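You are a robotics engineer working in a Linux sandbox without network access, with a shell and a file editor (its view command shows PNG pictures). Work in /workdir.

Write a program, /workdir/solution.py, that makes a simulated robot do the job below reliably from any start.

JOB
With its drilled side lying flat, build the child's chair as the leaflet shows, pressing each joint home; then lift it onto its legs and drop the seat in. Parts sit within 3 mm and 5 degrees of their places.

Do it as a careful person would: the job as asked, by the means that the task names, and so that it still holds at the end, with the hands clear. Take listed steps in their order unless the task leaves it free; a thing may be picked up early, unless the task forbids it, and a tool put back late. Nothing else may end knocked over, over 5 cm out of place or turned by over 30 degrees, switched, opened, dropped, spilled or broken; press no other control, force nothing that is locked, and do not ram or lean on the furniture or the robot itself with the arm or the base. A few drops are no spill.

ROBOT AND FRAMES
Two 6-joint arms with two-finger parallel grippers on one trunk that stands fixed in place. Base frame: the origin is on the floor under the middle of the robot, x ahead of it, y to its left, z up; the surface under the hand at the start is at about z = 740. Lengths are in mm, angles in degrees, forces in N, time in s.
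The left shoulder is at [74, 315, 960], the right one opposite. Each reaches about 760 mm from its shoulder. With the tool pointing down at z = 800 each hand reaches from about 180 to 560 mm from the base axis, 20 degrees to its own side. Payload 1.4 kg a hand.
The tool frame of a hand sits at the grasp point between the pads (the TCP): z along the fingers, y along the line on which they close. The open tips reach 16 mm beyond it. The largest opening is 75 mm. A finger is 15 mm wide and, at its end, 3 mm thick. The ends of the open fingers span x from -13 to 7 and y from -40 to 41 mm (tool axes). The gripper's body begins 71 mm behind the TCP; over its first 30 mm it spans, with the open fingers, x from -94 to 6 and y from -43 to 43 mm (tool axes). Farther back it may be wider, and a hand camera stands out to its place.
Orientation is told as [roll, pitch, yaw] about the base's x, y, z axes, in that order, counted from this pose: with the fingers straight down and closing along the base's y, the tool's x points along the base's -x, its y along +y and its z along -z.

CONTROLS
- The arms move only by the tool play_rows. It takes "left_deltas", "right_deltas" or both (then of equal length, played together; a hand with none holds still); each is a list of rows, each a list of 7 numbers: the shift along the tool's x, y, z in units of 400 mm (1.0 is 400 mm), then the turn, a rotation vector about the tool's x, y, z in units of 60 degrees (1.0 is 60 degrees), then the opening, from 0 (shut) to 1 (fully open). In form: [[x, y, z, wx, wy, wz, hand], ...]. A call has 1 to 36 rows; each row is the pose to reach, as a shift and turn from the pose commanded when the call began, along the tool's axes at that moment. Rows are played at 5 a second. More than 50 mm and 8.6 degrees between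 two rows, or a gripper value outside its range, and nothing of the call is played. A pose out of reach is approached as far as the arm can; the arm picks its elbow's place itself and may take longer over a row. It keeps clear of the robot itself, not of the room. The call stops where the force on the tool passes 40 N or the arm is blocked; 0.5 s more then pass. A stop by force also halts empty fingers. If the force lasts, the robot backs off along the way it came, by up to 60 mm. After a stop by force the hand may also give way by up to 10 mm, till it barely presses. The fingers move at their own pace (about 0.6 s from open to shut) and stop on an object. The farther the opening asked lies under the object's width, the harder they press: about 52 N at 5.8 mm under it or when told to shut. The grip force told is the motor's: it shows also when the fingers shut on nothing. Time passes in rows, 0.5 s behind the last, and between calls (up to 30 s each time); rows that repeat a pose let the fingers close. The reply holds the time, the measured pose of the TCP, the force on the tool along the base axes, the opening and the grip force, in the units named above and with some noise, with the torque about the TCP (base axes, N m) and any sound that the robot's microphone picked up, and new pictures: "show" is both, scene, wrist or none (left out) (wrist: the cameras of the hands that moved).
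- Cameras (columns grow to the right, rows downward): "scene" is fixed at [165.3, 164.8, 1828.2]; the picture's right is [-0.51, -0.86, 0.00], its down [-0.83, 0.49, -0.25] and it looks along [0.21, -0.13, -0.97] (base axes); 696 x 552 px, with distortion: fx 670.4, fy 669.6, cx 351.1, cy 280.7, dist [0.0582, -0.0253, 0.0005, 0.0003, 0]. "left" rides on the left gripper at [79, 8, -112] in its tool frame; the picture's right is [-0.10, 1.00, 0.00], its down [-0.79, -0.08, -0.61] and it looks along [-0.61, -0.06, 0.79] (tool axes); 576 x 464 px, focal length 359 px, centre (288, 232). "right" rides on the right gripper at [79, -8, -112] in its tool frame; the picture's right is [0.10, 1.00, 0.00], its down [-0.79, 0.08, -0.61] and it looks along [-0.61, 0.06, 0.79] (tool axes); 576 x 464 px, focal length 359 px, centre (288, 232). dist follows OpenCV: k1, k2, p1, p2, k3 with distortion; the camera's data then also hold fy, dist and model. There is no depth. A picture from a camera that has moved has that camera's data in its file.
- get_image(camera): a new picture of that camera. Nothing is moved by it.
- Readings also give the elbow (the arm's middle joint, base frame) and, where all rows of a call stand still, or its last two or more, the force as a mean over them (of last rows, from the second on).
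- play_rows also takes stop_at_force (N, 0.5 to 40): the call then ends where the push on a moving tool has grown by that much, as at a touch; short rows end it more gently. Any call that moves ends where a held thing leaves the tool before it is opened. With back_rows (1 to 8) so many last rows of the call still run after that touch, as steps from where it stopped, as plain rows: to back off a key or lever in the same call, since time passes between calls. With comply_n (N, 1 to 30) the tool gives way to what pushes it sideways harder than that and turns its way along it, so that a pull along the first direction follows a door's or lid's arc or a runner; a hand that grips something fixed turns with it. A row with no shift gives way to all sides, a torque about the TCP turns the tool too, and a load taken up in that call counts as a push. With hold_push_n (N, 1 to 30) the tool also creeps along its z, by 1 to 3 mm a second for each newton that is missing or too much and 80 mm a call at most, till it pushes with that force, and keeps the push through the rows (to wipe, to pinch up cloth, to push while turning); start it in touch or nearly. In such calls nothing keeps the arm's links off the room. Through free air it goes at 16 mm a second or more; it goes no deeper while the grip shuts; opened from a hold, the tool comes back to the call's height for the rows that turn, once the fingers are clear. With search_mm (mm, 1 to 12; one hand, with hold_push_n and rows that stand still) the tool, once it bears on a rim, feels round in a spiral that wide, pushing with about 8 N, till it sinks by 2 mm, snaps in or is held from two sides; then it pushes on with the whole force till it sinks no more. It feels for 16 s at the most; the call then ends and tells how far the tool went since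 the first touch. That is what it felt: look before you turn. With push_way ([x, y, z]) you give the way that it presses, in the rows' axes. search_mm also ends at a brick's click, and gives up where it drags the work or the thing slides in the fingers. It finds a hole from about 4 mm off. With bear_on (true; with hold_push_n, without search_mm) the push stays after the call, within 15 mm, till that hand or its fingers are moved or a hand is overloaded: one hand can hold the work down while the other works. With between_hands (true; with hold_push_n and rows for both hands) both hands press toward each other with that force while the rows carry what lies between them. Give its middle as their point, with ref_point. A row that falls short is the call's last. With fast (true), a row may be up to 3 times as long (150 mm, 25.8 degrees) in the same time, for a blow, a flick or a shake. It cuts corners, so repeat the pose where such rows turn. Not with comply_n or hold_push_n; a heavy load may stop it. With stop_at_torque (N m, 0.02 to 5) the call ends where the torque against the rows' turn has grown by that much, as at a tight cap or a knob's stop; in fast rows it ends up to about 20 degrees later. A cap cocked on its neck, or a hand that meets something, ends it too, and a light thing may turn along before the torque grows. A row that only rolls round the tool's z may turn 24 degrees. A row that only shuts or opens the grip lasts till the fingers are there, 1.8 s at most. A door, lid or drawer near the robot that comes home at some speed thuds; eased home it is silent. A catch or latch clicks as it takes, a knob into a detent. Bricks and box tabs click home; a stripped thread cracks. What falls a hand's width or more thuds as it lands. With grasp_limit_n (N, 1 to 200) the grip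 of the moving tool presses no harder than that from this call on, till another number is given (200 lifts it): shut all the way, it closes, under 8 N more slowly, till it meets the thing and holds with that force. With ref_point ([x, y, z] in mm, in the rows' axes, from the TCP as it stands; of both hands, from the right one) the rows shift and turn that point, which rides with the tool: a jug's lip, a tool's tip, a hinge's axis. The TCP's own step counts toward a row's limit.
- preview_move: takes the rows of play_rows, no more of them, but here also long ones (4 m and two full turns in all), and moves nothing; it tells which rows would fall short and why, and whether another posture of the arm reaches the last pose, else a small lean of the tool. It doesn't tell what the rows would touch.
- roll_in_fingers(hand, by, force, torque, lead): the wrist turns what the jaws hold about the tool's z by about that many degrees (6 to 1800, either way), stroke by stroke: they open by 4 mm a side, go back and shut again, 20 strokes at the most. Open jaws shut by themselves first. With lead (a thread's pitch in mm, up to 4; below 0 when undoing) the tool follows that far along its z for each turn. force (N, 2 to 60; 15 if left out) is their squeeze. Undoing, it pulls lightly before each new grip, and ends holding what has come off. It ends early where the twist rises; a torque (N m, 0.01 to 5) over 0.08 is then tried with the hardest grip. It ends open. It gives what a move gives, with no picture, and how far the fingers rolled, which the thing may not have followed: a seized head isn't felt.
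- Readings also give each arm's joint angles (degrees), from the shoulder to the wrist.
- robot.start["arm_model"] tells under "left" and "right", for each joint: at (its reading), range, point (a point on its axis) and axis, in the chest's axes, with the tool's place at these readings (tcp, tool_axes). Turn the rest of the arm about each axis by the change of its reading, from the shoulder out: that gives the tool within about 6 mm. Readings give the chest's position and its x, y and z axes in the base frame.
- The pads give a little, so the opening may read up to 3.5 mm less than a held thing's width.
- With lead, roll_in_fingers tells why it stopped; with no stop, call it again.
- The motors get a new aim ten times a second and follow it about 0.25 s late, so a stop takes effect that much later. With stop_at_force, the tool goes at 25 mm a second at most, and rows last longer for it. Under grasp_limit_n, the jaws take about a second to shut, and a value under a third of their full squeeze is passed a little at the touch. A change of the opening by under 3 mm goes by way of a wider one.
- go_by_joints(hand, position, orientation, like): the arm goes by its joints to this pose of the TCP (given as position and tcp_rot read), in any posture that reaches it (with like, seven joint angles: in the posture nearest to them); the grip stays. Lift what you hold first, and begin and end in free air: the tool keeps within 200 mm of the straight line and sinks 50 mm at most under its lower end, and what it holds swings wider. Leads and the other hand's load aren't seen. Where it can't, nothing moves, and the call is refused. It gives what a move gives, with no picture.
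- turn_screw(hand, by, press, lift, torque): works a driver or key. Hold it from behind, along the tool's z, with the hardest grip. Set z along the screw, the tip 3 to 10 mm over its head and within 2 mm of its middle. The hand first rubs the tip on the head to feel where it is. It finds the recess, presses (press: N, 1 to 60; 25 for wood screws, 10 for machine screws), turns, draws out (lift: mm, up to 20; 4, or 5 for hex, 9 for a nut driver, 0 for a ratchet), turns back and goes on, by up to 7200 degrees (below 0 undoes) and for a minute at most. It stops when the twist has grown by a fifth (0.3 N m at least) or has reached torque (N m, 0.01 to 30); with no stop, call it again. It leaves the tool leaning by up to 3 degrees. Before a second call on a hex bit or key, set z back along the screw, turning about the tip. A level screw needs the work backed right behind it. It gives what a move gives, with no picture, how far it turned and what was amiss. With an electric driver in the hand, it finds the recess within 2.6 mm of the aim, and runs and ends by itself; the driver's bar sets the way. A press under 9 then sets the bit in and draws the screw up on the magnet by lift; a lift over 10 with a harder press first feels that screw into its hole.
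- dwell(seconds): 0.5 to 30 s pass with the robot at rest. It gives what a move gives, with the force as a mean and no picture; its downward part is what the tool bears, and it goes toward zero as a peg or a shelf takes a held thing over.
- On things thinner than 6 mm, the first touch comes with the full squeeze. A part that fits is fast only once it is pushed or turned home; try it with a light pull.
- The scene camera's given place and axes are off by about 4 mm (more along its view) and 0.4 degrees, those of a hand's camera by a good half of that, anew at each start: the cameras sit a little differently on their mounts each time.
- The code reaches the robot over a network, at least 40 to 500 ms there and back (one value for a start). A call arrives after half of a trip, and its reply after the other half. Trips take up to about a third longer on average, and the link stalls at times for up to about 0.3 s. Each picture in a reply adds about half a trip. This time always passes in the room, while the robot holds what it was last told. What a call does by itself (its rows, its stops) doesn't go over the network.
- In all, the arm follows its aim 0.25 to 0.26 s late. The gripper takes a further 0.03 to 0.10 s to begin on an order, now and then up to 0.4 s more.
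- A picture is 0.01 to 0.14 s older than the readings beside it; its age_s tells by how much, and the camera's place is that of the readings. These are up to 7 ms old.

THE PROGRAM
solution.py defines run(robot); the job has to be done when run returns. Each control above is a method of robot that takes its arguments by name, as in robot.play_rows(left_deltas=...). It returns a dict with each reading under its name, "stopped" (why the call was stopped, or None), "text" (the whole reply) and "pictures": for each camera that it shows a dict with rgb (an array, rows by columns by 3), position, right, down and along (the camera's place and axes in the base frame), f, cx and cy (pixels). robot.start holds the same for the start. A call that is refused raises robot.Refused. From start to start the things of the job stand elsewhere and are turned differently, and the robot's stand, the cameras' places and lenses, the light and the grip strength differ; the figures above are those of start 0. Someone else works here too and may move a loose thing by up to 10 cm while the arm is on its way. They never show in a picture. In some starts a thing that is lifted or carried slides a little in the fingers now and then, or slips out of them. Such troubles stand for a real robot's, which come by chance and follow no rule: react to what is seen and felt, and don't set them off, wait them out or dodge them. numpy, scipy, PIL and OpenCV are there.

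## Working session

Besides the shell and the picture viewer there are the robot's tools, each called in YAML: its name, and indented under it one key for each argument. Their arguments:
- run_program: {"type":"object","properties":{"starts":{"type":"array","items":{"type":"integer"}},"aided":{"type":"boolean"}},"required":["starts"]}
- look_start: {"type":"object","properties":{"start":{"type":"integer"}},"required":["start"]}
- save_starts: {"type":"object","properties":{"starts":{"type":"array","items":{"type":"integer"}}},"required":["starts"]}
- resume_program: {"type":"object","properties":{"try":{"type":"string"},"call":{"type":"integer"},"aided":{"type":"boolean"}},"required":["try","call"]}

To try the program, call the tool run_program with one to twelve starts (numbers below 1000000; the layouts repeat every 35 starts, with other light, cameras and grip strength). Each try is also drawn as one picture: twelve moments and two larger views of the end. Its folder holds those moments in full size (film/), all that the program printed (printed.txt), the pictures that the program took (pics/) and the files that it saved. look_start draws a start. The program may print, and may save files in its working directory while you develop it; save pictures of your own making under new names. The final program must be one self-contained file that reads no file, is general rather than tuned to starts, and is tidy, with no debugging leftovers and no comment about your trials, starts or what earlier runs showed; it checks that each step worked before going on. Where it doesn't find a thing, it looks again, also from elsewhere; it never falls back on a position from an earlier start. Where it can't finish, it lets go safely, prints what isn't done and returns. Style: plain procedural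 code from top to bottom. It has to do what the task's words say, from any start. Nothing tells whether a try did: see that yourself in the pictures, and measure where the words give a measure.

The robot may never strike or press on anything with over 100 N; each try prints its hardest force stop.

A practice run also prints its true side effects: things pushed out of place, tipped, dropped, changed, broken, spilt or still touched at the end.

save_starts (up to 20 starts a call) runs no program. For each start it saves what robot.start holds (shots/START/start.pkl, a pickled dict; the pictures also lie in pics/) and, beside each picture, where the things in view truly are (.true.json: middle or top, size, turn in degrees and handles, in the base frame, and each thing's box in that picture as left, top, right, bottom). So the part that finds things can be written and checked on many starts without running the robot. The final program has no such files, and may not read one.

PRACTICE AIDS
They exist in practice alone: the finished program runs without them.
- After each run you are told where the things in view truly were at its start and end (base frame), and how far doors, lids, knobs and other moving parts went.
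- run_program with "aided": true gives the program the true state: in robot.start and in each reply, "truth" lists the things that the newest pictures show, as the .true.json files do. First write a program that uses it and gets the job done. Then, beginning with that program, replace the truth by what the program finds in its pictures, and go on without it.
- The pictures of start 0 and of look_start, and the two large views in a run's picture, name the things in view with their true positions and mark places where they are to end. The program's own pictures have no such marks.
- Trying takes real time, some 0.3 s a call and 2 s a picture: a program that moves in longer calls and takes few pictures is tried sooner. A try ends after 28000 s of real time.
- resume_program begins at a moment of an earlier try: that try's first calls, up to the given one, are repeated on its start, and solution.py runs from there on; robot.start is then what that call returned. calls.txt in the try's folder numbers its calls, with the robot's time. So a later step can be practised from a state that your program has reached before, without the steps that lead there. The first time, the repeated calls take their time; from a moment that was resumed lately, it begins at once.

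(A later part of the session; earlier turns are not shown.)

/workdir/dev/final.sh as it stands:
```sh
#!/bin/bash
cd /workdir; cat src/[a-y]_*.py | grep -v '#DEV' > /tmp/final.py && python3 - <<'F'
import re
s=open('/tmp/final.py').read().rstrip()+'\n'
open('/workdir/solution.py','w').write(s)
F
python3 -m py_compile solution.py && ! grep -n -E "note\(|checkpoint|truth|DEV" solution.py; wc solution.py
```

```bash
cd /workdir && dev/final.sh && sed -n 1,520p solution.py
```

```text
  2529  15699 118535 solution.py
"""Builds the child's chair on its side, stands it on its legs and drops the seat in.

One Kalman filter holds the places of all parts and the errors of the arms and cameras. It is
fed by matching the parts' outlines with the edges in the pictures. Lengths are mm, angles rad.
"""
import contextlib
import itertools

import cv2
import numpy as np
from scipy.spatial import ConvexHull
from scipy.spatial.transform import Rotation

DEG = np.pi / 180
TABLE = 740.0
UP = np.array([0.0, 0.0, 1.0])
RANDOM = np.random.default_rng(0)


class Mishap(Exception):
    """A step did not work out."""


# ---------------------------------------------------------------- geometry


def rot(axis, angle):
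    c, s = np.cos(angle), np.sin(angle)
    if axis == 0:
        return np.array([[1, 0, 0], [0, c, -s], [0, s, c]])
    if axis == 1:
        return np.array([[c, 0, s], [0, 1, 0], [-s, 0, c]])
    return np.array([[c, -s, 0], [s, c, 0], [0, 0, 1]])


def pose(R, p=(0, 0, 0)):
    T = np.eye(4)
    T[:3, :3], T[:3, 3] = R, p
    return T


def shift(x, y, z):
    T = np.eye(4)
    T[:3, 3] = x, y, z
    return T


def turns(n):
    """A full turn about z in n equal steps."""
    return [pose(rot(2, 2 * np.pi * k / n)) for k in range(n)]


def inv(T):
    return pose(T[:3, :3].T, -T[:3, :3].T @ T[:3, 3])


def apply(T, points):
    return np.asarray(points, float) @ T[:3, :3].T + T[:3, 3]


def twist(v):
    """The pose that a shift v[:3] and a rotation vector v[3:] make."""
    return pose(cv2.Rodrigues(np.array(v[3:], float))[0], v[:3])


def untwist(T):
    return np.r_[T[:3, 3], Rotation.from_matrix(T[:3, :3]).as_rotvec()]


def adjoint(T):
    """Carries a small motion from the frame T into the frame that T is given in."""
    x, y, z = T[:3, 3]
    A = np.zeros((6, 6))
    A[:3, :3] = A[3:, 3:] = T[:3, :3]
    A[:3, 3:] = np.array([[0, -z, y], [z, 0, -x], [-y, x, 0]]) @ T[:3, :3]
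    return A


def apart(A, B):
    """Distance and angle between two poses."""
    v = untwist(inv(A) @ B)
    return np.linalg.norm(v[:3]), np.linalg.norm(v[3:])


def heading(T):
    return np.arctan2(T[1, 0], T[0, 0])


def wrapped(angle, period=2 * np.pi):
    return (angle + period / 2) % period - period / 2


# ---------------------------------------------------------------- shapes

MAT, DARK, PALE, CARD, OTHER = range(5)


def solid(corners, colour):
    """A convex body: its faces, its edges and points strung along these."""
    corners = np.array(corners, float)
    planes = np.unique(ConvexHull(corners).equations.round(5) + 0.0, axis=0)
    on = np.abs(corners @ planes[:, :3].T + planes[:, 3]) < 0.03
    edges, points = [], []
    for a, b in itertools.combinations(range(len(planes)), 2):
        ends = np.flatnonzero(on[:, a] & on[:, b])
        if len(ends) == 2:
            p, q = corners[ends]
            edges.append((*ends, a, b))
            points.append(np.linspace(p, q, min(int(np.linalg.norm(q - p) / 7), 60) + 2))
    middle = corners.mean(0)
    return {"corners": corners, "planes": planes, "edges": np.array(edges), "colour": colour,
            "points": np.unique(np.vstack(points), axis=0), "middle": middle,
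            "radius": np.linalg.norm(corners - middle, axis=1).max()}


def box(x, y, z, colour=OTHER):
    """Each extent is a pair of limits or half a width."""
    return solid(list(itertools.product(*[e if np.ndim(e) else (-e, e) for e in (x, y, z)])), colour)


def turned(profile, colour, x=0, y=0):
    """A round body from (radius, height) pairs."""
    return solid([(x + r * np.cos(a), y + r * np.sin(a), z)
                  for r, z in profile for a in np.arange(12) * np.pi / 6], colour)


# A side frame: x from the feet to the top of the back, y towards the chair's front.
FRAME = [box(200, (-110, -82.1), 9, DARK), box((-200, -10), (82.1, 110), 9, DARK),
         box((-46.1, -10.1), 82.1, (-7, 8.1), PALE), box((-154.8, -135.2), 82.1, (-7.8, 7.2), DARK)]
HOLES = np.array([(-28, 96), (-28, -96), (-115, 96), (-115, -96), (85, -96), (168, -96)], float)
RAIL_WIDTHS = (36, 36, 18, 18, 48, 48)
RAILS = {w: [box(w / 2, 9, 110, PALE if w == 36 else DARK)] for w in RAIL_WIDTHS}
DOWEL = [turned([(3, -20), (4.05, -18.5), (4.05, 18.5), (3, 20)], PALE)]
SOCKETS = np.array(list(itertools.product((-45, 0, 45), (-48, -16, 16, 48))), float)
TRAY = [box(65, 68, (3.5, 4.8), CARD)] + [turned([(9, 4), (9, 21)], CARD, x, y) for x, y in SOCKETS]
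# The seat: x towards the chair's back, the origin in the middle of its top.
SEAT = [solid([(x, s * y, z) for x, y in ((-112, 123), (-107, 128), (83.5, 128)) for s in (-1, 1) for z in (-9, 0)], PALE),
        box((83.5, 112), 108, (-9, 0), PALE), box(78, (92, 109), (-23, -9)), box(78, (-109, -92), (-23, -9))]
SEAT_STAND = [box(48, 55, (-69, -9))]

# ---------------------------------------------------------------- the arms

SIDE = {"left": 1, "right": -1}
PARTNER = {"left": "right", "right": "left"}
AXES = (2, 1, 1, 1, 0, 2)
LOW = np.array([-148, -88, 22, -88, -88, -118]) * DEG
HIGH = np.array([148, 118, 175, 88, 88, 118]) * DEG
STIFFNESS = np.array([80, 80, 80, 10, 10, 10]) * 1000.0
MOST_GIVE = np.array([9.5, 9.5, 9.5, 11.8, 11.8, 11.8]) * DEG
MOST_LAG = np.array([70, 14.5 * DEG])
TCP = np.array([44, 0, 166.3])
MASSES = ((1, 1.3, (0, 0, 132)), (2, 0.9, (-55, 0, 122)), (3, 0.45, (-30, 0, 55)),
          (4, 0.35, (0, 0, 10)), (5, 0.6, (10, 0, 75)))
LINKS = {1: [box(36, 36, (0, 230)), box(45, 48, (215, 305))],
         2: [box((-95, -25), 36, (-30, 280))],
         3: [box((-72, 32), 34, (-32, 42)), box((-102, 32), 32, (42, 106))],
         6: [box((-76, -12), 32, (-196, -101)), box((-94, 6), 48, (-101, -69)), box((-16, 100), 14, (-132, -114)),
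             box((70, 104), 24, (-138, -104))]}
FINGERS = {s: [solid([(x, s * y, z) for x, z, thick in ((7, 16, 2.5), (-4, 16, 2.5), (7, -15, 7.5), (-30, -15, 7.5))
                      for y in (0, thick)], OTHER),
               solid([(x, s * y, z) for x, z, thick in ((7, -15, 7.5), (-30, -15, 7.5), (7, -53, 24), (-66, -53, 24),
                                                        (7, -69, 24), (-80, -69, 24)) for y in (0, thick)], OTHER)]
           for s in (-1, 1)}
FINGERS[-1].append(box((-10, 8), (0, 38), (-76, -63)))
TRUNK = [box((-80, 160), 450, (795, 872)), box((-90, 14), 55, (872, 1700))]


def shoulder(hand):
    return np.array([60.0, 300 * SIDE[hand], 960])


def fingers(T, gap):
    return [(T @ shift(0, s * gap / 2, 0), FINGERS[s]) for s in (-1, 1)]


def chain(hand, q):
    """The frames of the six links and of the tool."""
    frames = [pose(rot(2, q[0]), shoulder(hand))]
    for k, offset in enumerate(((20, 0, 0), (0, 0, 264), (-60, 0, 245), (0, 0, 74), (0, 0, 0)), 1):
        frames.append(frames[-1] @ pose(rot(AXES[k], q[k]), offset))
    return frames + [frames[-1] @ shift(*TCP)]


def forward(hand, q):
    return chain(hand, q)[6]


def inverse(hand, T):
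    """Joint angles for a tool pose; a pose too far away gives a stretched elbow."""
    w = T[:3, 3] - T[:3, :3] @ TCP - shoulder(hand)
    swing = np.arctan2(w[1], w[0])
    M = rot(2, -swing) @ T[:3, :3]
    pitch = np.arctan2(M[0, 2], M[2, 2]) % (2 * np.pi)
    r, h = np.hypot(w[0], w[1]) - 20 - 74 * np.sin(pitch), w[2] - 74 * np.cos(pitch)
    fore = np.hypot(60, 245)
    bend = np.arccos(np.clip((r * r + h * h - 264 ** 2 - fore ** 2) / (2 * 264 * fore), -1, 1))
    upper = np.arctan2(r, h) - np.arctan2(fore * np.sin(bend), 264 + fore * np.cos(bend))
    elbow = bend + np.arctan2(60, 245)
    return np.array([swing, upper, elbow, pitch - upper - elbow,
                     -np.arcsin(np.clip(M[1, 2], -1, 1)), np.arctan2(M[1, 0], M[1, 1])])


def leeway(q):
    """How far the joint nearest to its end is from it."""
    return min((q - LOW).min(), (HIGH - q).min())


def screws(frames):
    """The small motion about the base's origin that each joint makes, as columns."""
    frames = np.array(frames[:6])
    axes, points = frames[np.arange(6), :3, AXES].T, frames[:, :3, 3].T
    return np.vstack([points[[1, 2, 0]] * axes[[2, 0, 1]] - points[[2, 0, 1]] * axes[[1, 2, 0]], axes])


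def torques(frames, point, force):
    return screws(frames).T @ np.r_[force, np.cross(point, force)]


def error_terms(hand, q, slack):
    """The true joint angles are the readings plus these terms times an arm's unknowns:
    offset, sag, backlash, scale error and a remainder that changes from move to move."""
    frames = chain(hand, q)
    motions, weight = screws(frames), np.zeros(6)
    for k, kg, centre in MASSES:
        x, y, _ = apply(frames[k], centre)
        weight[:k + 1] += kg * 0.00981 * np.dot((-1, -y, x), motions[2:5, :k + 1])
    return np.tile(np.eye(6), 5) * np.concatenate([np.ones(6), weight, np.clip(slack + weight / 0.05, -1, 1), q, np.ones(6)])


def camera_mount(hand):
    s = SIDE[hand]
    axes = [[-0.0975 * s, 0.9952, 0], [-0.7869, -0.0771 * s, -0.6123], [-0.6094, -0.0597 * s, 0.7906]]
    return pose(Rotation.from_matrix(np.transpose(axes)).as_matrix(), (79.1, 7.8 * s, -111.5))


def tool_pose(point, yaw, lean, roll=0.0):
    """Lean 0 points the fingers down, a quarter turn points them level along yaw."""
    return pose(rot(2, yaw) @ rot(1, np.pi - lean) @ rot(2, roll), point)


def bearing(hand, point):
    d = point - shoulder(hand)
    return np.arctan2(d[1], d[0])


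# ---------------------------------------------------------------- what is known

THINGS = {}
ARMS = {}
LENSES = {}
BELIEF = {"mean": np.zeros(0), "cov": np.zeros((0, 0))}
NO_BURDEN = (np.zeros(3), 0.0)
WOBBLE = np.array([0.06, 0.04, 0.05, 0.12, 0.1, 0.1]) * DEG


def spread(mm, degrees):
    return np.r_[np.broadcast_to(mm, 3), np.broadcast_to(degrees, 3) * DEG]


def lying(mm, degrees):
    return spread((mm, mm, 0.1), (0.03, 0.03, degrees))


def add_unknowns(sigma):
    n = len(BELIEF["mean"])
    BELIEF["mean"] = np.pad(BELIEF["mean"], (0, len(sigma)))
    BELIEF["cov"] = np.pad(BELIEF["cov"], (0, len(sigma)))
    BELIEF["cov"][n:, n:] = np.diag(np.square(sigma))
    return slice(n, n + len(sigma))


def true_joints(hand, q, slack=0.0):
    return q + error_terms(hand, q, slack) @ BELIEF["mean"][ARMS[hand]["at"]]


def where(name):
    """The pose in the base frame of a thing, a hand or a camera."""
    if name is None:
        return np.eye(4)
    if name in ARMS:
        arm = ARMS[name]
        return where(name + " base") @ forward(name, arm["q"] + arm["terms"] @ BELIEF["mean"][arm["at"]])
    thing = THINGS[name]
    return where(thing["parent"]) @ thing["T"] @ twist(BELIEF["mean"][thing["at"]])


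def sensitivity(name):
    """How a pose moves, about the base's origin, with each unknown."""
    if name is None:
        return np.zeros((6, len(BELIEF["mean"])))
    if name in ARMS:
        arm = ARMS[name]
        J = sensitivity(name + " base")
        frames = chain(name, arm["q"] + arm["terms"] @ BELIEF["mean"][arm["at"]])
        J[:, arm["at"]] += adjoint(where(name + " base")) @ screws(frames) @ arm["terms"]
        return J
    J = sensitivity(THINGS[name]["parent"])
    J[:, THINGS[name]["at"]] += adjoint(where(name))
    return J


def loosen(name, sigma, frame=None):
    """Allows for an unknown motion of a thing, along and about the axes of a frame."""
    T, at = where(name), THINGS[name]["at"]
    A = adjoint(inv(T) @ (shift(*T[:3, 3]) if frame is None else frame)) * sigma
    BELIEF["cov"][at, at] += A @ A.T


def put(name, T, sigma, parent=None, solids=()):
    """Enters a thing at a pose relative to its parent, forgetting where it was."""
    if name not in THINGS:
        THINGS[name] = {"at": add_unknowns(np.zeros(6)), "solids": solids}
    at = THINGS[name]["at"]
    THINGS[name].update(T=T, parent=parent, lost=False, suspect=False)
    BELIEF["mean"][at] = BELIEF["cov"][at] = BELIEF["cov"][:, at] = 0
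    loosen(name, sigma)


def attach(name, parent):
    """From now on the thing moves with this parent."""
    T, thing = where(name), THINGS[name]
    A = adjoint(inv(T)) @ (sensitivity(name) - sensitivity(parent))
    BELIEF["cov"][thing["at"]] = A @ BELIEF["cov"]
    BELIEF["cov"][:, thing["at"]] = BELIEF["cov"] @ A.T
    thing.update(T=inv(where(parent)) @ T, parent=parent)


def relabel(name, S):
    """Turns the frame of a symmetric thing within the thing."""
    A, at = adjoint(inv(S)), THINGS[name]["at"]
    BELIEF["cov"][at] = A @ BELIEF["cov"][at]
    BELIEF["cov"][:, at] = BELIEF["cov"][:, at] @ A.T
    THINGS[name]["T"] = THINGS[name]["T"] @ S


def doubt(name, other, point):
    """The standard deviations of a point of one thing relative to another, along the base's axes."""
    J = (adjoint(shift(*-point)) @ (sensitivity(name) - sensitivity(other)))[:3]
    return np.sqrt(np.abs(np.diag(J @ BELIEF["cov"] @ J.T)))


def rides_on(name, carrier):
    while name in THINGS and name != carrier:
        name = THINGS[name]["parent"]
    return name == carrier


def is_dowel(name):
    return THINGS[name]["solids"] is DOWEL


def bodies():
    return [name for name, thing in THINGS.items() if thing["solids"] and not thing["lost"]]


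def parts_known():
    return [name for name in bodies() if THINGS[name]["solids"][0]["colour"] != OTHER]


def arm_shapes(hand, q, gap):
    """The (pose, solids) pairs of an arm at these true joint angles; the gripper's body comes first."""
    base = where(hand + " base")
    frames = [base @ T for T in chain(hand, q)]
    return [(frames[k], LINKS[k]) for k in (6, 3, 2, 1)] + fingers(frames[6], gap)


def present_arm(hand):
    arm = ARMS[hand]
    return arm_shapes(hand, arm["q"] + arm["terms"] @ BELIEF["mean"][arm["at"]], arm["gap"])


def joints_for(hand, T):
    """The joint readings at which the tool truly has this pose."""
    q = inverse(hand, inv(where(hand + " base")) @ T)
    return 2 * q - true_joints(hand, q)


def read_pose(reply, hand):
    R = Rotation.from_euler("xyz", reply[hand + "_tcp_rot"], degrees=True).as_matrix()
    return pose(R @ rot(1, np.pi), reply[hand + "_position"])


def take_readings(reply):
    for hand, arm in ARMS.items():
        q = inverse(hand, read_pose(reply, hand))
        moved = q - arm["q"]
        keep = np.exp(-np.abs(moved).max() / (15 * DEG)) * (0.8 if np.abs(moved).max() > 0.3 * DEG else 0.97)
        last = slice(arm["at"].stop - 6, arm["at"].stop)
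        BELIEF["mean"][last] *= keep
        BELIEF["cov"][last] *= keep
        BELIEF["cov"][:, last] *= keep
        BELIEF["cov"][last, last] += np.diag(WOBBLE ** 2) * (1 - keep ** 2)
        slack = np.clip(arm["slack"] - moved / (0.13 * DEG), -1, 1)
        arm.update(q=q, slack=slack, terms=error_terms(hand, q, slack), gap=reply[hand + "_finger_gap"],
                   force=np.array(reply.get(hand + "_mean force", reply[hand + "_force"])))


def begin_belief(start):
    scene = start["pictures"]["scene"]
    axes = Rotation.from_matrix(np.transpose([scene["right"], scene["down"], scene["along"]])).as_matrix()
    put("scene camera", pose(axes, scene["position"]), spread(5, 0.4))
    put("trunk", np.eye(4), np.zeros(6), solids=TRUNK)
    for hand in SIDE:
        q = inverse(hand, read_pose(start, hand))
        sigma = np.r_[1, 1, 1, 2.5, 2.5, 2.5, 0, 0.06, 0.06, 0.4, 0.4, 0.4, [0.08] * 6, [0.25] * 6] * DEG
        at = add_unknowns(np.r_[sigma, WOBBLE])
        BELIEF["mean"][at][12:18] = np.array([0.13, 0, 0, 0.1, 0.05, 0.05]) * DEG
        ARMS[hand] = {"at": at, "q": q, "aim": q, "slack": np.zeros(6), "bias": np.zeros(6), "opening": 75.0,
                      "holds": None, "adrift": False, "burden": NO_BURDEN}
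        put(hand + " base", np.eye(4), np.zeros(6))
        loosen(hand + " base", spread(6, (0.5, 0.5, 0.1)), shift(*shoulder(hand)))
    take_readings(start)
    for hand in SIDE:
        put(hand + " camera", camera_mount(hand), spread(2.3, 0.15), hand)
    for camera in ("scene", "left", "right"):
        LENSES[camera] = {"at": add_unknowns([0.002, 0.4, 0.3]), "mat": None}


# ---------------------------------------------------------------- seeing

FINGER_EDGES = np.array([[(7, 2.93, 9.2), (7, 6.51, -10.82)], [(7, 9.23, -18.48), (7, 21.17, -46.93)],
                         [(-44.2, 1.48, -30.29), (-26.27, 0.25, -10.71)]])
FINGER_SHADOW = 18
SEARCH_STAGES = (((1.3, 7), (0.5, 5)), ((0.6, 5), (0.25, 4), (0.1, 3)))


def above(x, limit, softness):
    return 0.5 + 0.5 * np.tanh((x - limit) / softness)


def sorted_pixels(camera, rgb):
    """Sorts the pixels by their colour relative to the green mat's."""
    logs = np.log(cv2.GaussianBlur(rgb.astype(np.float32), (0, 0), 0.9) + 6)
    tones = np.dstack([logs.mean(2), logs[..., 0] - logs[..., 1], logs[..., 1] - logs[..., 2]])
    lens, few = LENSES[camera], tones[::3, ::3].reshape(-1, 3)
    if lens["mat"] is None:
        green = few[(few[:, 2] - few[:, 1] > 0.22) & (few[:, 2] > -0.02)]
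    else:
        green = few[(np.abs(few - lens["mat"]) < (0.7, 0.05, 0.06)).all(1)]
    if len(green) > 1500 or lens["mat"] is None:
        lens["mat"] = np.r_[np.percentile(green[:, 0], 60), np.median(green[:, 1:], axis=0)]
    light, red, yellow = np.moveaxis(tones - lens["mat"].astype(np.float32), 2, 0)
    mat = (1 - above(red, 0.085, 0.04)) * above(light, -1.05, 0.15)
    pale = above(red + yellow, 0.23, 0.06) * (1 - mat) * above(light, -0.95, 0.15)
    dark = (1 - mat) * (1 - pale) * above(-light, 0.5, 0.15)
    dull = np.maximum(dark, 0.55 * (1 - mat) * (1 - pale) * above(-light, -0.15, 0.15))
    wood = pale * above(red + yellow, 0.37, 0.04)
    green, lit, patch = (mat > 0.5) & (np.abs(yellow) < 0.1), above(light, -0.38, 0.05), np.ones((7, 7))
    blank = lit * ~grown(~green, 3) * (cv2.dilate(light, patch) - cv2.erode(light, patch) < 0.15)
    return {"rgb": rgb, "kinds": np.dstack([1 - mat, dark, pale, wood, dull]), "green": green, "lit": lit, "blank": blank}


def make_view(camera, picture):
    view = {"camera": camera, "f": np.array([picture["f"], picture.get("fy", picture["f"])]),
            "dist": picture.get("dist", np.zeros(5)), "centre": np.array([picture["cx"], picture["cy"]]) - 0.5,
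            "T": where(camera + " camera"), **sorted_pixels(camera, picture["rgb"])}
    rows, columns = view["rgb"].shape[:2]
    pixels = np.dstack(np.meshgrid(np.arange(3.5, columns, 8), np.arange(3.5, rows, 8)))
    rays = np.dstack([(pixels - view["centre"]) / view["f"], np.ones(pixels.shape[:2])])
    rays[..., :2] += (pixels - project(view, rays)) / view["f"]
    robot = present_arm("left") + present_arm("right") + [(np.eye(4), TRUNK)]
    met = np.isfinite(cast(robot, view["T"][:3, 3], rays.reshape(-1, 3) @ view["T"][:3, :3].T)[0])
    view["hidden"] = cv2.resize(grown(met.reshape(rays.shape[:2]), 1).astype(np.uint8), (columns, rows)) > 0
    return view


def project(view, points):
    x, y = points[..., 0] / points[..., 2], points[..., 1] / points[..., 2]
    k1, k2, p1, p2, k3 = view["dist"]
    r = x * x + y * y
    s = 1 + r * (k1 + r * (k2 + r * k3)) + BELIEF["mean"][LENSES[view["camera"]]["at"]][0]
    return view["centre"] + view["f"] * np.stack([x * s + 2 * p1 * x * y + p2 * (r + 2 * x * x),
                                                  y * s + p1 * (r + 2 * y * y) + 2 * p2 * x * y], -1)


def in_picture(view, points):
    ahead = (points[..., 2] > 60) & (np.abs(points[..., :2]).max(-1) < points[..., 2])
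    pixels = project(view, np.where(ahead[..., None], points, 1))
    return ahead & (pixels > 5).all(-1) & (pixels < np.array(view["rgb"].shape[1::-1]) - 6).all(-1), pixels


def sample(image, pixels):
    return cv2.remap(image, pixels.astype(np.float32), None, cv2.INTER_LINEAR, borderMode=cv2.BORDER_REPLICATE)


def cast(shapes, eye, rays):
    """For each ray: at what multiple of its length it first meets a solid, and that solid's colour."""
    depth, colour = np.full(len(rays), np.inf), np.full(len(rays), MAT)
    units = rays / np.linalg.norm(rays, axis=1)[:, None]
    for T, solids in shapes:
        local_eye = apply(inv(T), eye)
        for s in solids:
            to = apply(T, s["middle"]) - eye
            beside = to @ to - s["radius"] ** 2
            near = np.flatnonzero(units @ to > np.sqrt(beside)) if beside > 0 else np.arange(len(rays))
            rate = (s["planes"][:, :3] @ T[:3, :3].T) @ rays[near].T + 1e-12
            t = -(s["planes"][:, :3] @ local_eye + s["planes"][:, 3])[:, None] / rate
            enter, leave = np.where(rate < 0, t, -np.inf).max(0), np.where(rate > 0, t, np.inf).min(0)
            hit = (enter < leave) & (enter > 0) & (enter < depth[near])
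            depth[near[hit]], colour[near[hit]] = enter[hit], s["colour"]
    return depth, colour


def edge_points(name, eye, focal):
    """Rows of point, direction, colour and weight along the edges of a thing that face the eye.
    A dark face that is seen edge on mirrors what is behind it, so its edges are left out."""
    rows = []
    for s in THINGS[name]["solids"]:
        if s["colour"] == OTHER:
            continue
        heights = (s["planes"][:, :3] @ eye + s["planes"][:, 3])[s["edges"][:, 2:]]
        facing = (heights > 0).sum(1) * ~((heights > 0) & (heights < 12) & (s["colour"] == DARK)).any(1)
        p, q = s["corners"][s["edges"][(facing == 1) | (facing == 2) & (len(s["planes"]) == 6), :2].T]
        length = np.linalg.norm(q - p, axis=1)
        pixels = length * focal / np.maximum(np.linalg.norm((p + q) / 2 - eye, axis=1), 120)
        counts = (pixels / np.clip(pixels / 12, 3, 7)).astype(int) + 1
        k = np.repeat(np.arange(len(p)), counts)
        t = (np.arange(len(k)) - (np.cumsum(counts) - counts)[k] + 0.5) / counts[k]
        t /= t + (1 - t) * np.clip(np.linalg.norm(q - eye, axis=1) / np.linalg.norm(p - eye, axis=1), 0.4, 2.5)[k]
        rows.append(np.c_[p[k] + t[:, None] * (q - p)[k], ((q - p) / length[:, None])[k], np.full(len(k), s["colour"]),
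```

```bash
cd /workdir && sed -n 521,1000p solution.py
```

```text
                          (np.minimum(pixels / 8, np.sqrt(pixels / 8)) / counts)[k]])
    return np.vstack(rows)


def outline(view, names):
    """The points of these things at which the picture should show a change of colour."""
    camera = where(view["camera"] + " camera")
    rows = []
    for k, name in enumerate(names):
        M = inv(camera) @ where(name)
        E = edge_points(name, inv(M)[:3, 3], view["f"][0])
        if is_dowel(name) and THINGS[name]["parent"] in ARMS:
            E = E[apply(THINGS[name]["T"], E[:, :3])[:, 2] > FINGER_SHADOW]
        rows.append(np.c_[apply(M, E[:, :3]), E[:, 3:6] @ M[:3, :3].T, E[:, 6:], np.full(len(E), k)])
    E = np.vstack(rows)
    E = E[in_picture(view, E[:, :3])[0]]
    X = E[:, :3]
    pixels = project(view, X)
    normals = (project(view, X + E[:, 3:6]) - pixels)[:, ::-1] * (1, -1)
    normals /= np.linalg.norm(normals, axis=1)[:, None] + 1e-9
    aside = np.pad(normals, ((0, 0), (0, 1))) * X[:, 2:] / view["f"][0]
    rays = np.vstack([X + k * aside for k in (0, -3, -0.2, 0.2, 3, -6, 6)]) @ camera[:3, :3].T
    shapes = [(where(n), THINGS[n]["solids"]) for n in bodies() if n != "room"] + present_arm("left") + present_arm("right")
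    depth, colour = (a.reshape(7, -1) for a in cast(shapes, camera[:3, 3], rays))
    own = colour == E[:, 6]
    beyond = np.where(own[2], colour[3], colour[2])
    good = ((depth[0] > 1 - 0.5 / X[:, 2]) & (colour[1] == colour[2]) & (colour[3] == colour[4]) & (own[2] != own[3])
            & (colour != OTHER).all(0) & ((E[:, 6] != CARD) | (beyond == MAT)))
    normals[own[3]] *= -1
    kind = np.where(E[:, 6] == DARK, 4, np.where(beyond == CARD, 3, 2))
    found = {"X": X, "along": E[:, 3:6], "pixels": pixels, "normals": normals, "kind": kind, "weight": E[:, 7],
             "owner": E[:, 8].astype(int)}
    return {key: value[good] for key, value in found.items()}


def pixel_rates(view, X, ways):
    """How far points move in the picture, along the given ways, with a small motion in the camera's frame."""
    g = np.c_[ways, -(ways * X[:, :2]).sum(1) / X[:, 2]] * view["f"][0] / X[:, 2:]
    return np.c_[g, np.cross(X, g)]


def find_edges(view, pixels, normals, kind, reach):
    """How far along each normal the colour kind ends, and whether such an end was found."""
    t = np.arange(-2 * reach - 8, 2 * reach + 9) / 2
    lines = pixels[:, None] + t[:, None] * normals[:, None]
    along, each = (normals[:, ::-1] * (1, -1))[:, None], np.arange(len(pixels))
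    own = sample(view["kinds"], lines)[each, :, kind]
    rgb = view["rgb"].astype(np.float32)
    rgb = np.mean([sample(rgb, lines + k * along) for k in (-1.5, -0.5, 0.5, 1.5)], axis=0)
    fit = own[:, 3:-13] * (1 - own[:, 13:-3])
    slope = np.linalg.norm(rgb[:, 10:-6] - rgb[:, 6:-10], axis=2)
    slope = np.minimum(slope / (slope * (fit > 0.3) + 1e-3).max(1)[:, None], 1)
    best = (np.minimum(fit, 0.5) * (0.5 + slope) * (1 - 0.3 * (t[8:-8] / reach) ** 2)).argmax(1)
    around = rgb[each[:, None], best[:, None] + np.arange(17)]
    change = around[:, 12:15].mean(1) - around[:, 2:5].mean(1)
    steep = np.einsum("ntc,nc->nt", around[:, 4:-2] - around[:, 2:-4], change)
    steep = np.maximum(steep - 0.3 * steep.max(1)[:, None], 0)
    found = (fit[each, best] > 0.3) & (np.linalg.norm(change, axis=1) > 10)
    return t[best + 8] + steep @ np.arange(-2.5, 3, 0.5) / (steep.sum(1) + 1e-9), found


def rough_match(view, line, root, unsure, stages):
    """Tries random changes of the unknowns, root @ z, and gives the z whose outline fits best."""
    some = np.argsort(RANDOM.random(len(unsure)) / np.minimum(unsure, 5) ** 2)[:220]
    X, pixels, normals, kind, owner, weight = (line[key][some] for key in ("X", "pixels", "normals", "kind", "owner", "weight"))
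    motion = root[:-3].reshape(-1, 6, root.shape[1])[owner]
    rates = np.stack([np.einsum("ni,nij->jn", pixel_rates(view, X, np.tile(way, (len(X), 1))), motion)
                      for way in np.eye(2)], -1)
    best, each = np.zeros((1, root.shape[1])), np.arange(len(X))
    for width, step in stages:
        tries = np.repeat(best, 1500 // len(best), axis=0)
        tries = np.vstack([best, tries + width * RANDOM.normal(size=tries.shape) * RANDOM.uniform(0.2, 1.3, (len(tries), 1))])
        at = pixels + np.tensordot(tries, rates, 1)
        inside, outside = (sample(view["kinds"], at + s * step * normals)[:, each, kind] for s in (-1, 1))
        best = tries[np.argsort(-(inside * (1 - outside)) @ weight)[:12]]
    return best[0]


def match(view, names):
    """Fits the unknowns to a picture. Gives the new mean and covariance, for each thing in sight the
    share of its outline that was found, less twice the share that lies on blank mat, and the things
    that took a random search. The belief is left as it was."""
    prior, cov = BELIEF["mean"].copy(), BELIEF["cov"]
    camera, lens = view["camera"] + " camera", LENSES[view["camera"]]["at"]
    result, rough = (prior, cov, {}), []
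    for round_ in range(9):
        line = outline(view, names)
        n = len(line["X"])
        if n < 6:
            break
        into, own = adjoint(inv(where(camera))), sensitivity(camera)
        G = np.vstack([into @ (sensitivity(name) - own) for name in names] + [np.eye(len(prior))[lens]])
        S = G @ cov @ G.T
        A = np.zeros((n, len(G)))
        A[np.arange(n)[:, None], 6 * line["owner"][:, None] + np.arange(6)] = pixel_rates(view, line["X"], line["normals"])
        A[:, -3:] = np.c_[((line["pixels"] - view["centre"]) * line["normals"]).sum(1), line["kind"] == 4, line["kind"] < 4]
        unsure = np.sqrt(((A @ S) * A).sum(1))
        if round_ == 0:
            reach = int(np.clip(3 * np.sort(unsure)[-4] + 2, 4, 14))
            rough = [name for k, name in enumerate(names) if (unsure[line["owner"] == k] > 5).sum() > 3]
        if rough and round_ < 2:
            values, vectors = np.linalg.eigh(S)
            values, vectors = values[values > 1e-11], vectors[:, values > 1e-11]
            z = rough_match(view, line, vectors * np.sqrt(values), unsure, SEARCH_STAGES[round_])
            BELIEF["mean"] = BELIEF["mean"] + cov @ G.T @ (vectors / np.sqrt(values)) @ z
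            continue
        offsets, found = find_edges(view, line["pixels"], line["normals"], line["kind"], reach)
        offsets -= A[:, -2:] @ BELIEF["mean"][lens][1:]
        misfit, total = offsets, offsets + A @ G @ (BELIEF["mean"] - prior)
        noise = np.hypot(0.45, 0.15 * view["f"][0] / line["X"][:, 2])
        for k in range(8):
            w = found * line["weight"] / noise ** 2 / (1 + (misfit / np.maximum(reach / 1.5 ** k, 1.5 * noise)) ** 2) ** 2
            H = A.T @ (A * w[:, None])
            gain = np.linalg.inv(np.eye(len(S)) + H @ S)
            pull = gain @ (A.T @ (w * total))
            misfit = total - A @ S @ pull
        BELIEF["mean"] = prior + cov @ G.T @ pull
        hits = (found & (np.abs(misfit) < 2.5 * noise)) - 2 * ~found * sample(view["blank"], line["pixels"][None])[0]
        shares = {name: max(np.r_[hits[line["owner"] == k], 1, 1].mean(), 0) for k, name in enumerate(names) if (line["owner"] == k).sum() >= 6}
        result = BELIEF["mean"], cov - cov @ G.T @ gain @ H @ G @ cov, shares
        moved = np.percentile(np.abs(offsets - misfit), 98)
        if reach <= 4 and moved < 2:
            break
        reach = int(np.clip(2 * moved, max(reach // 2, 3), reach))
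    BELIEF["mean"] = prior
    return *result, rough


def best_match(view, names):
    """Tries again where a fit that hangs on chance leaves something unexplained."""
    fits = [match(view, names)]
    while len(fits) < 3 and any(fits[-1][2].get(name, 0) < 0.75 for name in fits[-1][3]):
        fits.append(match(view, names))
    return max(fits, key=lambda fit: sum(share - 0.5 for share in fit[2].values()))[:3]


def adopt(mean, cov):
    BELIEF.update(mean=mean, cov=(cov + cov.T) / 2)
    for thing in THINGS.values():
        thing["T"] = thing["T"] @ twist(mean[thing["at"]])
        mean[thing["at"]] = 0


def track(view, names=None):
    """Learns from the things that the picture shows about where they are expected.
    Gives the share of each one's outline that was found."""
    names, shares = names or parts_known(), {}
    while names:
        mean, cov, seen = best_match(view, names)
        shares.update(seen)
        poor = [name for name in seen if seen[name] < 0.5]
        if all(is_dowel(name) and THINGS[name]["parent"] not in ARMS for name in poor) and len(poor) < len(seen):
            adopt(mean, cov)
            break
        names = [name for name in seen if name not in poor and not (is_dowel(name) and THINGS[name]["parent"] in poor)]
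    view["T"] = where(view["camera"] + " camera")
    for name in shares:
        THINGS[name]["suspect"] |= shares[name] < 0.15 and THINGS[name]["parent"] is None
    return shares


def sight_fingers(view):
    """Finds how a hand's camera sits on its mount from the outline of the fingers."""
    hand = view["camera"]
    prior, cov, at = BELIEF["mean"].copy(), BELIEF["cov"], THINGS[hand + " camera"]["at"]
    lines = np.array([(np.linspace(a, b, 12)[::s] + (0, ARMS[hand]["gap"] / 2, 0)) * (1, s, 1)
                      for s in (-1, 1) for a, b in FINGER_EDGES])
    for reach in (18, 12, 8, 5, 3, 3):
        X = apply(inv(where(hand + " camera")) @ where(hand), lines)
        pixels = project(view, X)
        normals = np.repeat((pixels[:, -1] - pixels[:, 0])[:, ::-1] * (1, -1), 12, axis=0)
        normals /= np.linalg.norm(normals, axis=1)[:, None]
        offsets, found = find_edges(view, pixels.reshape(-1, 2), normals, np.zeros(len(normals), int), reach)
        A = -pixel_rates(view, X.reshape(-1, 3), normals)[found]
        noise = np.diag(0.6 * (1 + (offsets[found] * 4 / reach) ** 2))
        gain = cov[:, at] @ A.T @ np.linalg.inv(A @ cov[at, at] @ A.T + noise)
        BELIEF["mean"] = prior + gain @ (offsets[found] + A @ BELIEF["mean"][at])
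    if (found & (np.abs(offsets) < 0.7)).sum() >= 30:
        adopt(BELIEF["mean"], cov - gain @ A @ cov[at])
        return True
    BELIEF["mean"] = prior
    return False


# ---------------------------------------------------------------- finding things

GRID = np.stack(np.meshgrid(np.arange(100, 1000, 2.0), np.arange(-760, 660, 2.0), indexing="ij"), -1)


def silhouette(view, shapes):
    """Which pixels of a view the shapes cover."""
    image = np.zeros(view["rgb"].shape[:2], np.uint8)
    back = inv(view["T"])
    for T, solids in shapes:
        for s in solids:
            X = apply(back @ T, s["corners"])
            if (np.abs(X[:, :2]).max(1) > 1.1 * X[:, 2]).any():
                X = apply(back @ T, s["points"])
                X = X[np.abs(X[:, :2]).max(1) < 1.1 * X[:, 2]]
            if len(X):
                cv2.fillConvexPoly(image, cv2.convexHull(np.round(project(view, X) * 16).astype(np.int32)), 1, shift=4)
    return image


def grown(mask, cells):
    return cv2.dilate(mask.astype(np.uint8), np.ones((2 * cells + 1,) * 2)) > 0


def evidence(view, name, colour):
    """For each pixel: above 0 if it has this colour and no other thing explains it, below 0 on bare mat.
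    Dim mat counts for less, as a dark face may mirror it."""
    others = [(where(n), [s for s in THINGS[n]["solids"] if s["colour"] != OTHER and min(s["colour"], PALE) == colour])
              for n in bodies() if not rides_on(n, name)]
    bare = cv2.erode(1 - view["kinds"][..., 0], np.ones((3, 3)))
    return -(0.5 + 1.5 * view["lit"]) * bare + view["kinds"][..., colour] * ~grown(silhouette(view, others), 2)


def slice_at(view, layer, height):
    """A picture layer carried onto a level plane, and where the view sees that plane."""
    seen, pixels = in_picture(view, apply(inv(view["T"]), np.dstack([GRID, np.full(GRID.shape[:2], height)])))
    return sample(layer, pixels), seen & (sample(view["hidden"].astype(np.uint8), pixels) == 0)


def footprint(shapes, size=GRID.shape[:2], origin=GRID[0, 0]):
    """The shapes from above, drawn on a grid of 2 mm."""
    image = np.zeros(size, np.uint8)
    for T, solids in shapes:
        for s in solids:
            cells = (apply(T, s["corners"])[:, 1::-1] - origin[::-1]) / 2
            cv2.fillConvexPoly(image, cv2.convexHull(np.round(cells * 16).astype(np.int32)), 1, shift=4)
    return image > 0


def likely_poses(views, parts, rest, turn, allowed):
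    """Scores and poses at which a thing may lie that rests in the pose rest, turned by up to turn."""
    corners = apply(rest, np.vstack([s["corners"] for solids, _ in parts for s in solids]))
    maps = []
    for _, layers in parts:
        values, seen = zip(*(slice_at(view, layer, corners[:, 2].max() - 3) for view, layer in zip(views, layers)))
        maps.append(((np.array(values) * seen).sum(0) / np.maximum(np.sum(seen, axis=0), 1)).astype(np.float32))
    half = int(np.linalg.norm(corners[:, :2], axis=1).max() / 2) + 6
    best, best_yaw = np.zeros(GRID.shape[:2], np.float32), np.zeros(GRID.shape[:2])
    for yaw in np.arange(0, turn, max(3 * DEG, 3 / half)):
        score = 0
        for (solids, _), values in zip(parts, maps):
            body = footprint([(pose(rot(2, yaw)) @ rest, solids)], (2 * half + 1,) * 2, np.full(2, -2.0 * half))
            rim = grown(body, 4) & ~body
            kernel = (body / body.sum() - 0.4 * rim / rim.sum()) / len(parts)
            score = score + cv2.filter2D(values, -1, kernel.astype(np.float32)) * allowed
        best_yaw[score > best] = yaw
        best = np.maximum(best, score)
    poses, least = [], max(0.3, 0.7 * best.max())
    while best.max() > least and len(poses) < 5:
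        cell = np.unravel_index(best.argmax(), best.shape)
        poses.append((best[cell], pose(rot(2, best_yaw[cell]), (*GRID[cell], 0)) @ rest))
        best[np.linalg.norm(GRID - GRID[cell], axis=2) < 30] = 0
        best[footprint([(poses[-1][1], solids) for solids, _ in parts])] = 0
    return poses


def covered(views, parts, T):
    """The evidence that a thing covers in the views, and how many pixels that is."""
    total = np.zeros(2)
    for solids, layers in parts:
        for view, layer in zip(views, layers):
            mask = silhouette(view, [(T, solids)]) & ~view["hidden"]
            total += np.array([cv2.mean(layer, mask)[0], 1]) * cv2.countNonZero(mask)
    return total


def best_fit(views, name, rests, turn, allowed, tilt=0):
    """The pose, out of those that the rests give, in which a thing explains the views best, or None."""
    solids = [s for s in THINGS[name]["solids"] if s["colour"] != OTHER][:1 if name == "tray" else 4]
    parts = [([s for s in solids if min(s["colour"], PALE) == colour], [evidence(view, name, colour) for view in views])
             for colour in {min(s["colour"], PALE) for s in solids}]
    size = max(s["radius"] for s in solids)
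    fits = []
    for rest in rests:
        for promise, T in likely_poses(views, parts, rest, turn, allowed):
            score = covered(views, parts, T)
            for step in np.geomspace(10, 1, 250 if tilt else 120):
                v = RANDOM.normal(size=6) * (1, 1, tilt, tilt / size, tilt / size, 1 / size) * step * RANDOM.integers(0, 2, 6)
                other = pose(twist(v)[:3, :3] @ T[:3, :3], T[:3, 3] + v[:3])
                score, T = max((score, T), (covered(views, parts, other), other), key=lambda pair: pair[0][0])
            if score[0] > (0.3, 0.6)[len(solids) > 1] * score[1] + 10:
                fits.append((promise * score[0] ** 2 / score[1], T))
    return max(fits, key=lambda fit: fit[0])[1] if fits else None


def ways_to_fall(T):
    """The poses in which the chair may come to rest on the table from the pose T, the least turned first."""
    middle, rests = apply(T, (0, 0, 119)), []
    for axis, quarters, height in ((0, 0, 128), (0, 2, 128), (1, -1, 200), (0, 1, 110), (0, -1, 110)):
        M = T[:3, :3] @ rot(axis, -quarters * np.pi / 2)
        R = rot(2, np.arctan2(M[1, 0] - M[0, 1], M[0, 0] + M[1, 1])) @ rot(axis, quarters * np.pi / 2)
        rests += [shift(*middle[:2], TABLE + height) @ S @ pose(R) @ shift(0, 0, -119) for S in turns(3)]
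    return sorted(rests, key=lambda rest: apart(rest, T)[1])


def best_slide(views, T, reach):
    """The score and the pose with which the chair, slid and turned on the table from T, explains the views best."""
    pivot, shapes, layers = apply(T, (0, 0, 119)), [(T @ S, solids) for S, solids in cargo("lower") if solids is not DOWEL], []
    for view, colour in itertools.product(views, (DARK, PALE)):
        marks = np.vstack([apply(S, 0.15 * s["middle"] + 0.85 * s["points"][::9]) for S, solids in shapes for s in solids if s["colour"] == colour])
        rays = marks - view["T"][:3, 3]
        shown = (1 - cast(shapes, view["T"][:3, 3], rays)[0]) * np.linalg.norm(rays, axis=1) < 20
        layers.append((view, marks[shown] - pivot, evidence(view, "lower", colour)))
    best = np.zeros((1, 3))
    for width, count in ((1, 20000), (0.1, 100), (0.03, 100)):
        moves = np.repeat(best, count, axis=0)
        moves += RANDOM.uniform(-width, width, moves.shape) * (reach, reach, reach / 250)
        turnings, score = Rotation.from_rotvec(moves * UP).as_matrix(), 0
        for view, points, layer in layers:
            moved = np.einsum("nij,mj->nmi", turnings, points) + (pivot + moves * (1 - UP))[:, None]
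            seen, pixels = in_picture(view, apply(inv(view["T"]), moved))
            score += (sample(layer * ~view["hidden"], pixels) * seen).sum(1)
        best = moves[np.argsort(-score)[:30]]
    return score.max(), pose(rot(2, best[0, 2]), pivot + best[0] * (1 - UP)) @ shift(*-pivot) @ T


def merged_scene(replies):
    """One scene view out of those of several replies, with the arms left out where possible."""
    rgb = weight = 0
    for reply in replies:
        take_readings(reply)
        view = make_view("scene", reply["pictures"]["scene"])
        shown = ~view["hidden"][..., None] + np.float32(1e-4)
        rgb, weight = rgb + shown * view["rgb"], weight + shown
    return dict(view, hidden=weight[..., 0] < 1, **sorted_pixels("scene", rgb / weight))


def mat_map(views):
    """Where any of the views shows the bare mat."""
    mat = np.zeros(GRID.shape[:2], bool)
    for view in views:
        values, seen = slice_at(view, view["green"].astype(np.float32), TABLE)
        mat |= ~grown(~(seen & (values > 0.5)), 2)
    return grown(mat, 2)


# ---------------------------------------------------------------- keeping clear

REST = {hand: np.array([60 * s, -25, 85, 70, 0, 0]) * DEG for hand, s in SIDE.items()}
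LEVERS = np.array([550, 550, 450, 300, 250, 170])


def placed(shapes):
    """Solids with their poses and bounding boxes, ready for collision tests."""
    pairs = [(T, s) for T, solids in shapes for s in solids]
    corners = [apply(T, s["corners"]) for T, s in pairs]
    return pairs, np.array([c.min(0) for c in corners]).reshape(-1, 3), np.array([c.max(0) for c in corners]).reshape(-1, 3)


def gap_between(these, those, enough):
    """The least distance between two sets of placed solids, if it is under enough."""
    least = enough
    boxes = np.maximum(these[1][:, None] - those[2], those[1] - these[2][:, None]).max(2)
    for i, j in np.argwhere(boxes < enough):
        if boxes[i, j] < least and least > 0:
            (A, a), (B, b) = these[0][i], those[0][j]
            for M, points, planes in ((inv(B) @ A, a["points"], b["planes"]), (inv(A) @ B, b["points"], a["planes"])):
                planes = planes @ M
                least = min(least, (planes[:, :3] @ points.T + planes[:, 3:]).max(0).min())
    return least


def obstacles(hand, ignore="", parked=False, more=()):
    """All that an arm has to keep clear of, with the other arm as it stands or as it is parked."""
    shapes = [(where(n), THINGS[n]["solids"]) for n in bodies() if not rides_on(n, ignore) and not rides_on(n, hand)]
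    other = PARTNER[hand]
    return placed(shapes + list(more) + (arm_shapes(other, REST[other], 0) if parked else present_arm(other)))


def cargo(carrier):
    """What rides on a hand or a part, the part included, in the carrier's frame."""
    back = inv(where(carrier))
    return [(back @ where(n), THINGS[n]["solids"]) for n in bodies() if rides_on(n, carrier)]


def clearance(hand, q, around, enough, load=(), opening=None):
    """How far the arm at these readings, with its load, stays from the obstacles and the table.
    The fingers and the load may come nearer than the rest, so they count as farther off."""
    wrist, tcp = ((T[:3, 3] - shoulder(hand)) @ rot(2, q[0]) for T in chain(hand, q)[5:])
    if leeway(q) < 0 or wrist[0] < 60 or np.linalg.norm(tcp) < 180:
        return -1.0
    shapes = arm_shapes(hand, true_joints(hand, q), ARMS[hand]["gap"] if opening is None else opening)
    carried = [(shapes[0][0] @ T, solids) for T, solids in load]
    least = gap_between(placed(carried), placed(shapes[1:4]), enough) if carried else enough
    if q[2] > 115 * DEG:
        least = gap_between(placed(shapes[:1]), placed(shapes[3:4]), least)
    for mine, grace in ((placed(shapes[:4]), 0), (placed(shapes[4:] + carried), 7)):
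        least = grace + gap_between(mine, around, min(least - grace, mine[1][:, 2].min() - TABLE))
        if least <= grace:
            return -1.0
    return least


def sag(hand, q, point, weight):
    """How far the soft joints give under a weight at a point of the tool's frame."""
    frames = chain(hand, q)
    return torques(frames, apply(frames[6], point), -UP * weight) / STIFFNESS


def overload(hand, q, point, weight):
    """Over 1 where a weight holds the tool so far below its aim that no call may end there."""
    if weight < 4:
        return 0
    return (apart(forward(hand, q), forward(hand, q - sag(hand, q, point, weight))) / MOST_LAG).max()


def wrench(hand, q, point, weight):
    """The torque, in N mm, with which a weight tries to turn between the pads."""
    return abs(np.cross(point, forward(hand, q)[2, :3])[1]) * weight if weight > 2 else 0


def sweep(a, b):
    """About how far the hand moves between two sets of joint angles."""
    return np.linalg.norm((b - a) * LEVERS, axis=-1)


def joint_line(a, b, step):
    return np.linspace(a, b, int(sweep(a, b) / step) + 2)


def connect(start, goal, free, hints, rounds):
    """Grows random trees of free joint angles from both ends till they meet. Gives the way, or None."""
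    trees = [[[start]], [[goal]]]

    def grow(tree, target):
        way = tree[np.argmin(sweep(np.array([way[-1] for way in tree]), target))]
        for q in joint_line(way[-1], target, 20)[1:]:
            if not free(q):
                return way, False
            way = way + [q]
            tree.append(way)
        return way, True

    for k in range(rounds):
        mine, other = trees[k % 2], trees[1 - k % 2]
        target = mine[RANDOM.integers(len(mine))][-1] + RANDOM.normal(size=6) * RANDOM.choice((25, 80, 200)) / LEVERS
        size = len(mine)
        way, _ = grow(mine, np.clip(hints[k] if k < len(hints) else target, LOW + DEG, HIGH - DEG))
        if len(mine) > size:
            back, met = grow(other, way[-1])
            if met:
                return (way + back[-2::-1])[::1 - 2 * (k % 2)]
    return None


def shortened(way, free):
    """The corners that are left of a way when all are cut that can be."""
    way = np.vstack([way[0]] + [joint_line(a, b, 21)[1:] for a, b in zip(way, way[1:])])
    corners = [0]
    while corners[-1] < len(way) - 1:
        i = corners[-1]
        leaps = np.unique(np.geomspace(1, len(way) - 1 - i, 9).round().astype(int))[::-1]
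        corners.append(next(i + n for n in leaps if n == 1 or all(map(free, RANDOM.permutation(joint_line(way[i], way[i + n], 20))))))
    return way[corners]


def find_way(hand, start, goal, around, load, burden, opening):
    """Joint angles to pass through, so that an arm and its load get to the goal without touching; or None."""
    ends = [(q, clearance(hand, q, around, 30, load, opening)) for q in (start, goal)]
    if ends[1][1] < 0:
        return None
    most_wrench = max(100, wrench(hand, start, *burden), wrench(hand, goal, *burden)) + 50

    def free(q):
        need = min([margin] + [room - 2 + margin / 200 * sweep(q, end) for end, room in ends])
        return (wrench(hand, q, *burden) < most_wrench and overload(hand, q, *burden) < 1.4
                and (need <= 0 or clearance(hand, q, around, max(need, 8), load, opening) >= need))

    hints = [inverse(hand, shift(0, 0, height) @ forward(hand, q)) for height in (50, 120, 220) for q in (start, goal)]
    for margin, rounds in ((28, 250), (20, 500), (14, 1500)):
        way = connect(start, goal, free, [goal, start] + hints + [REST[hand]] * 2, rounds)
        if way:
            ways = [shortened(way, free)]
            if len(ways[0]) > 2:
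                ways.append(shortened(ways[0][::-1], free)[::-1])
            return list(min(ways, key=lambda way: (sweep(way[:-1], way[1:]) + 100).sum())[1:])
```

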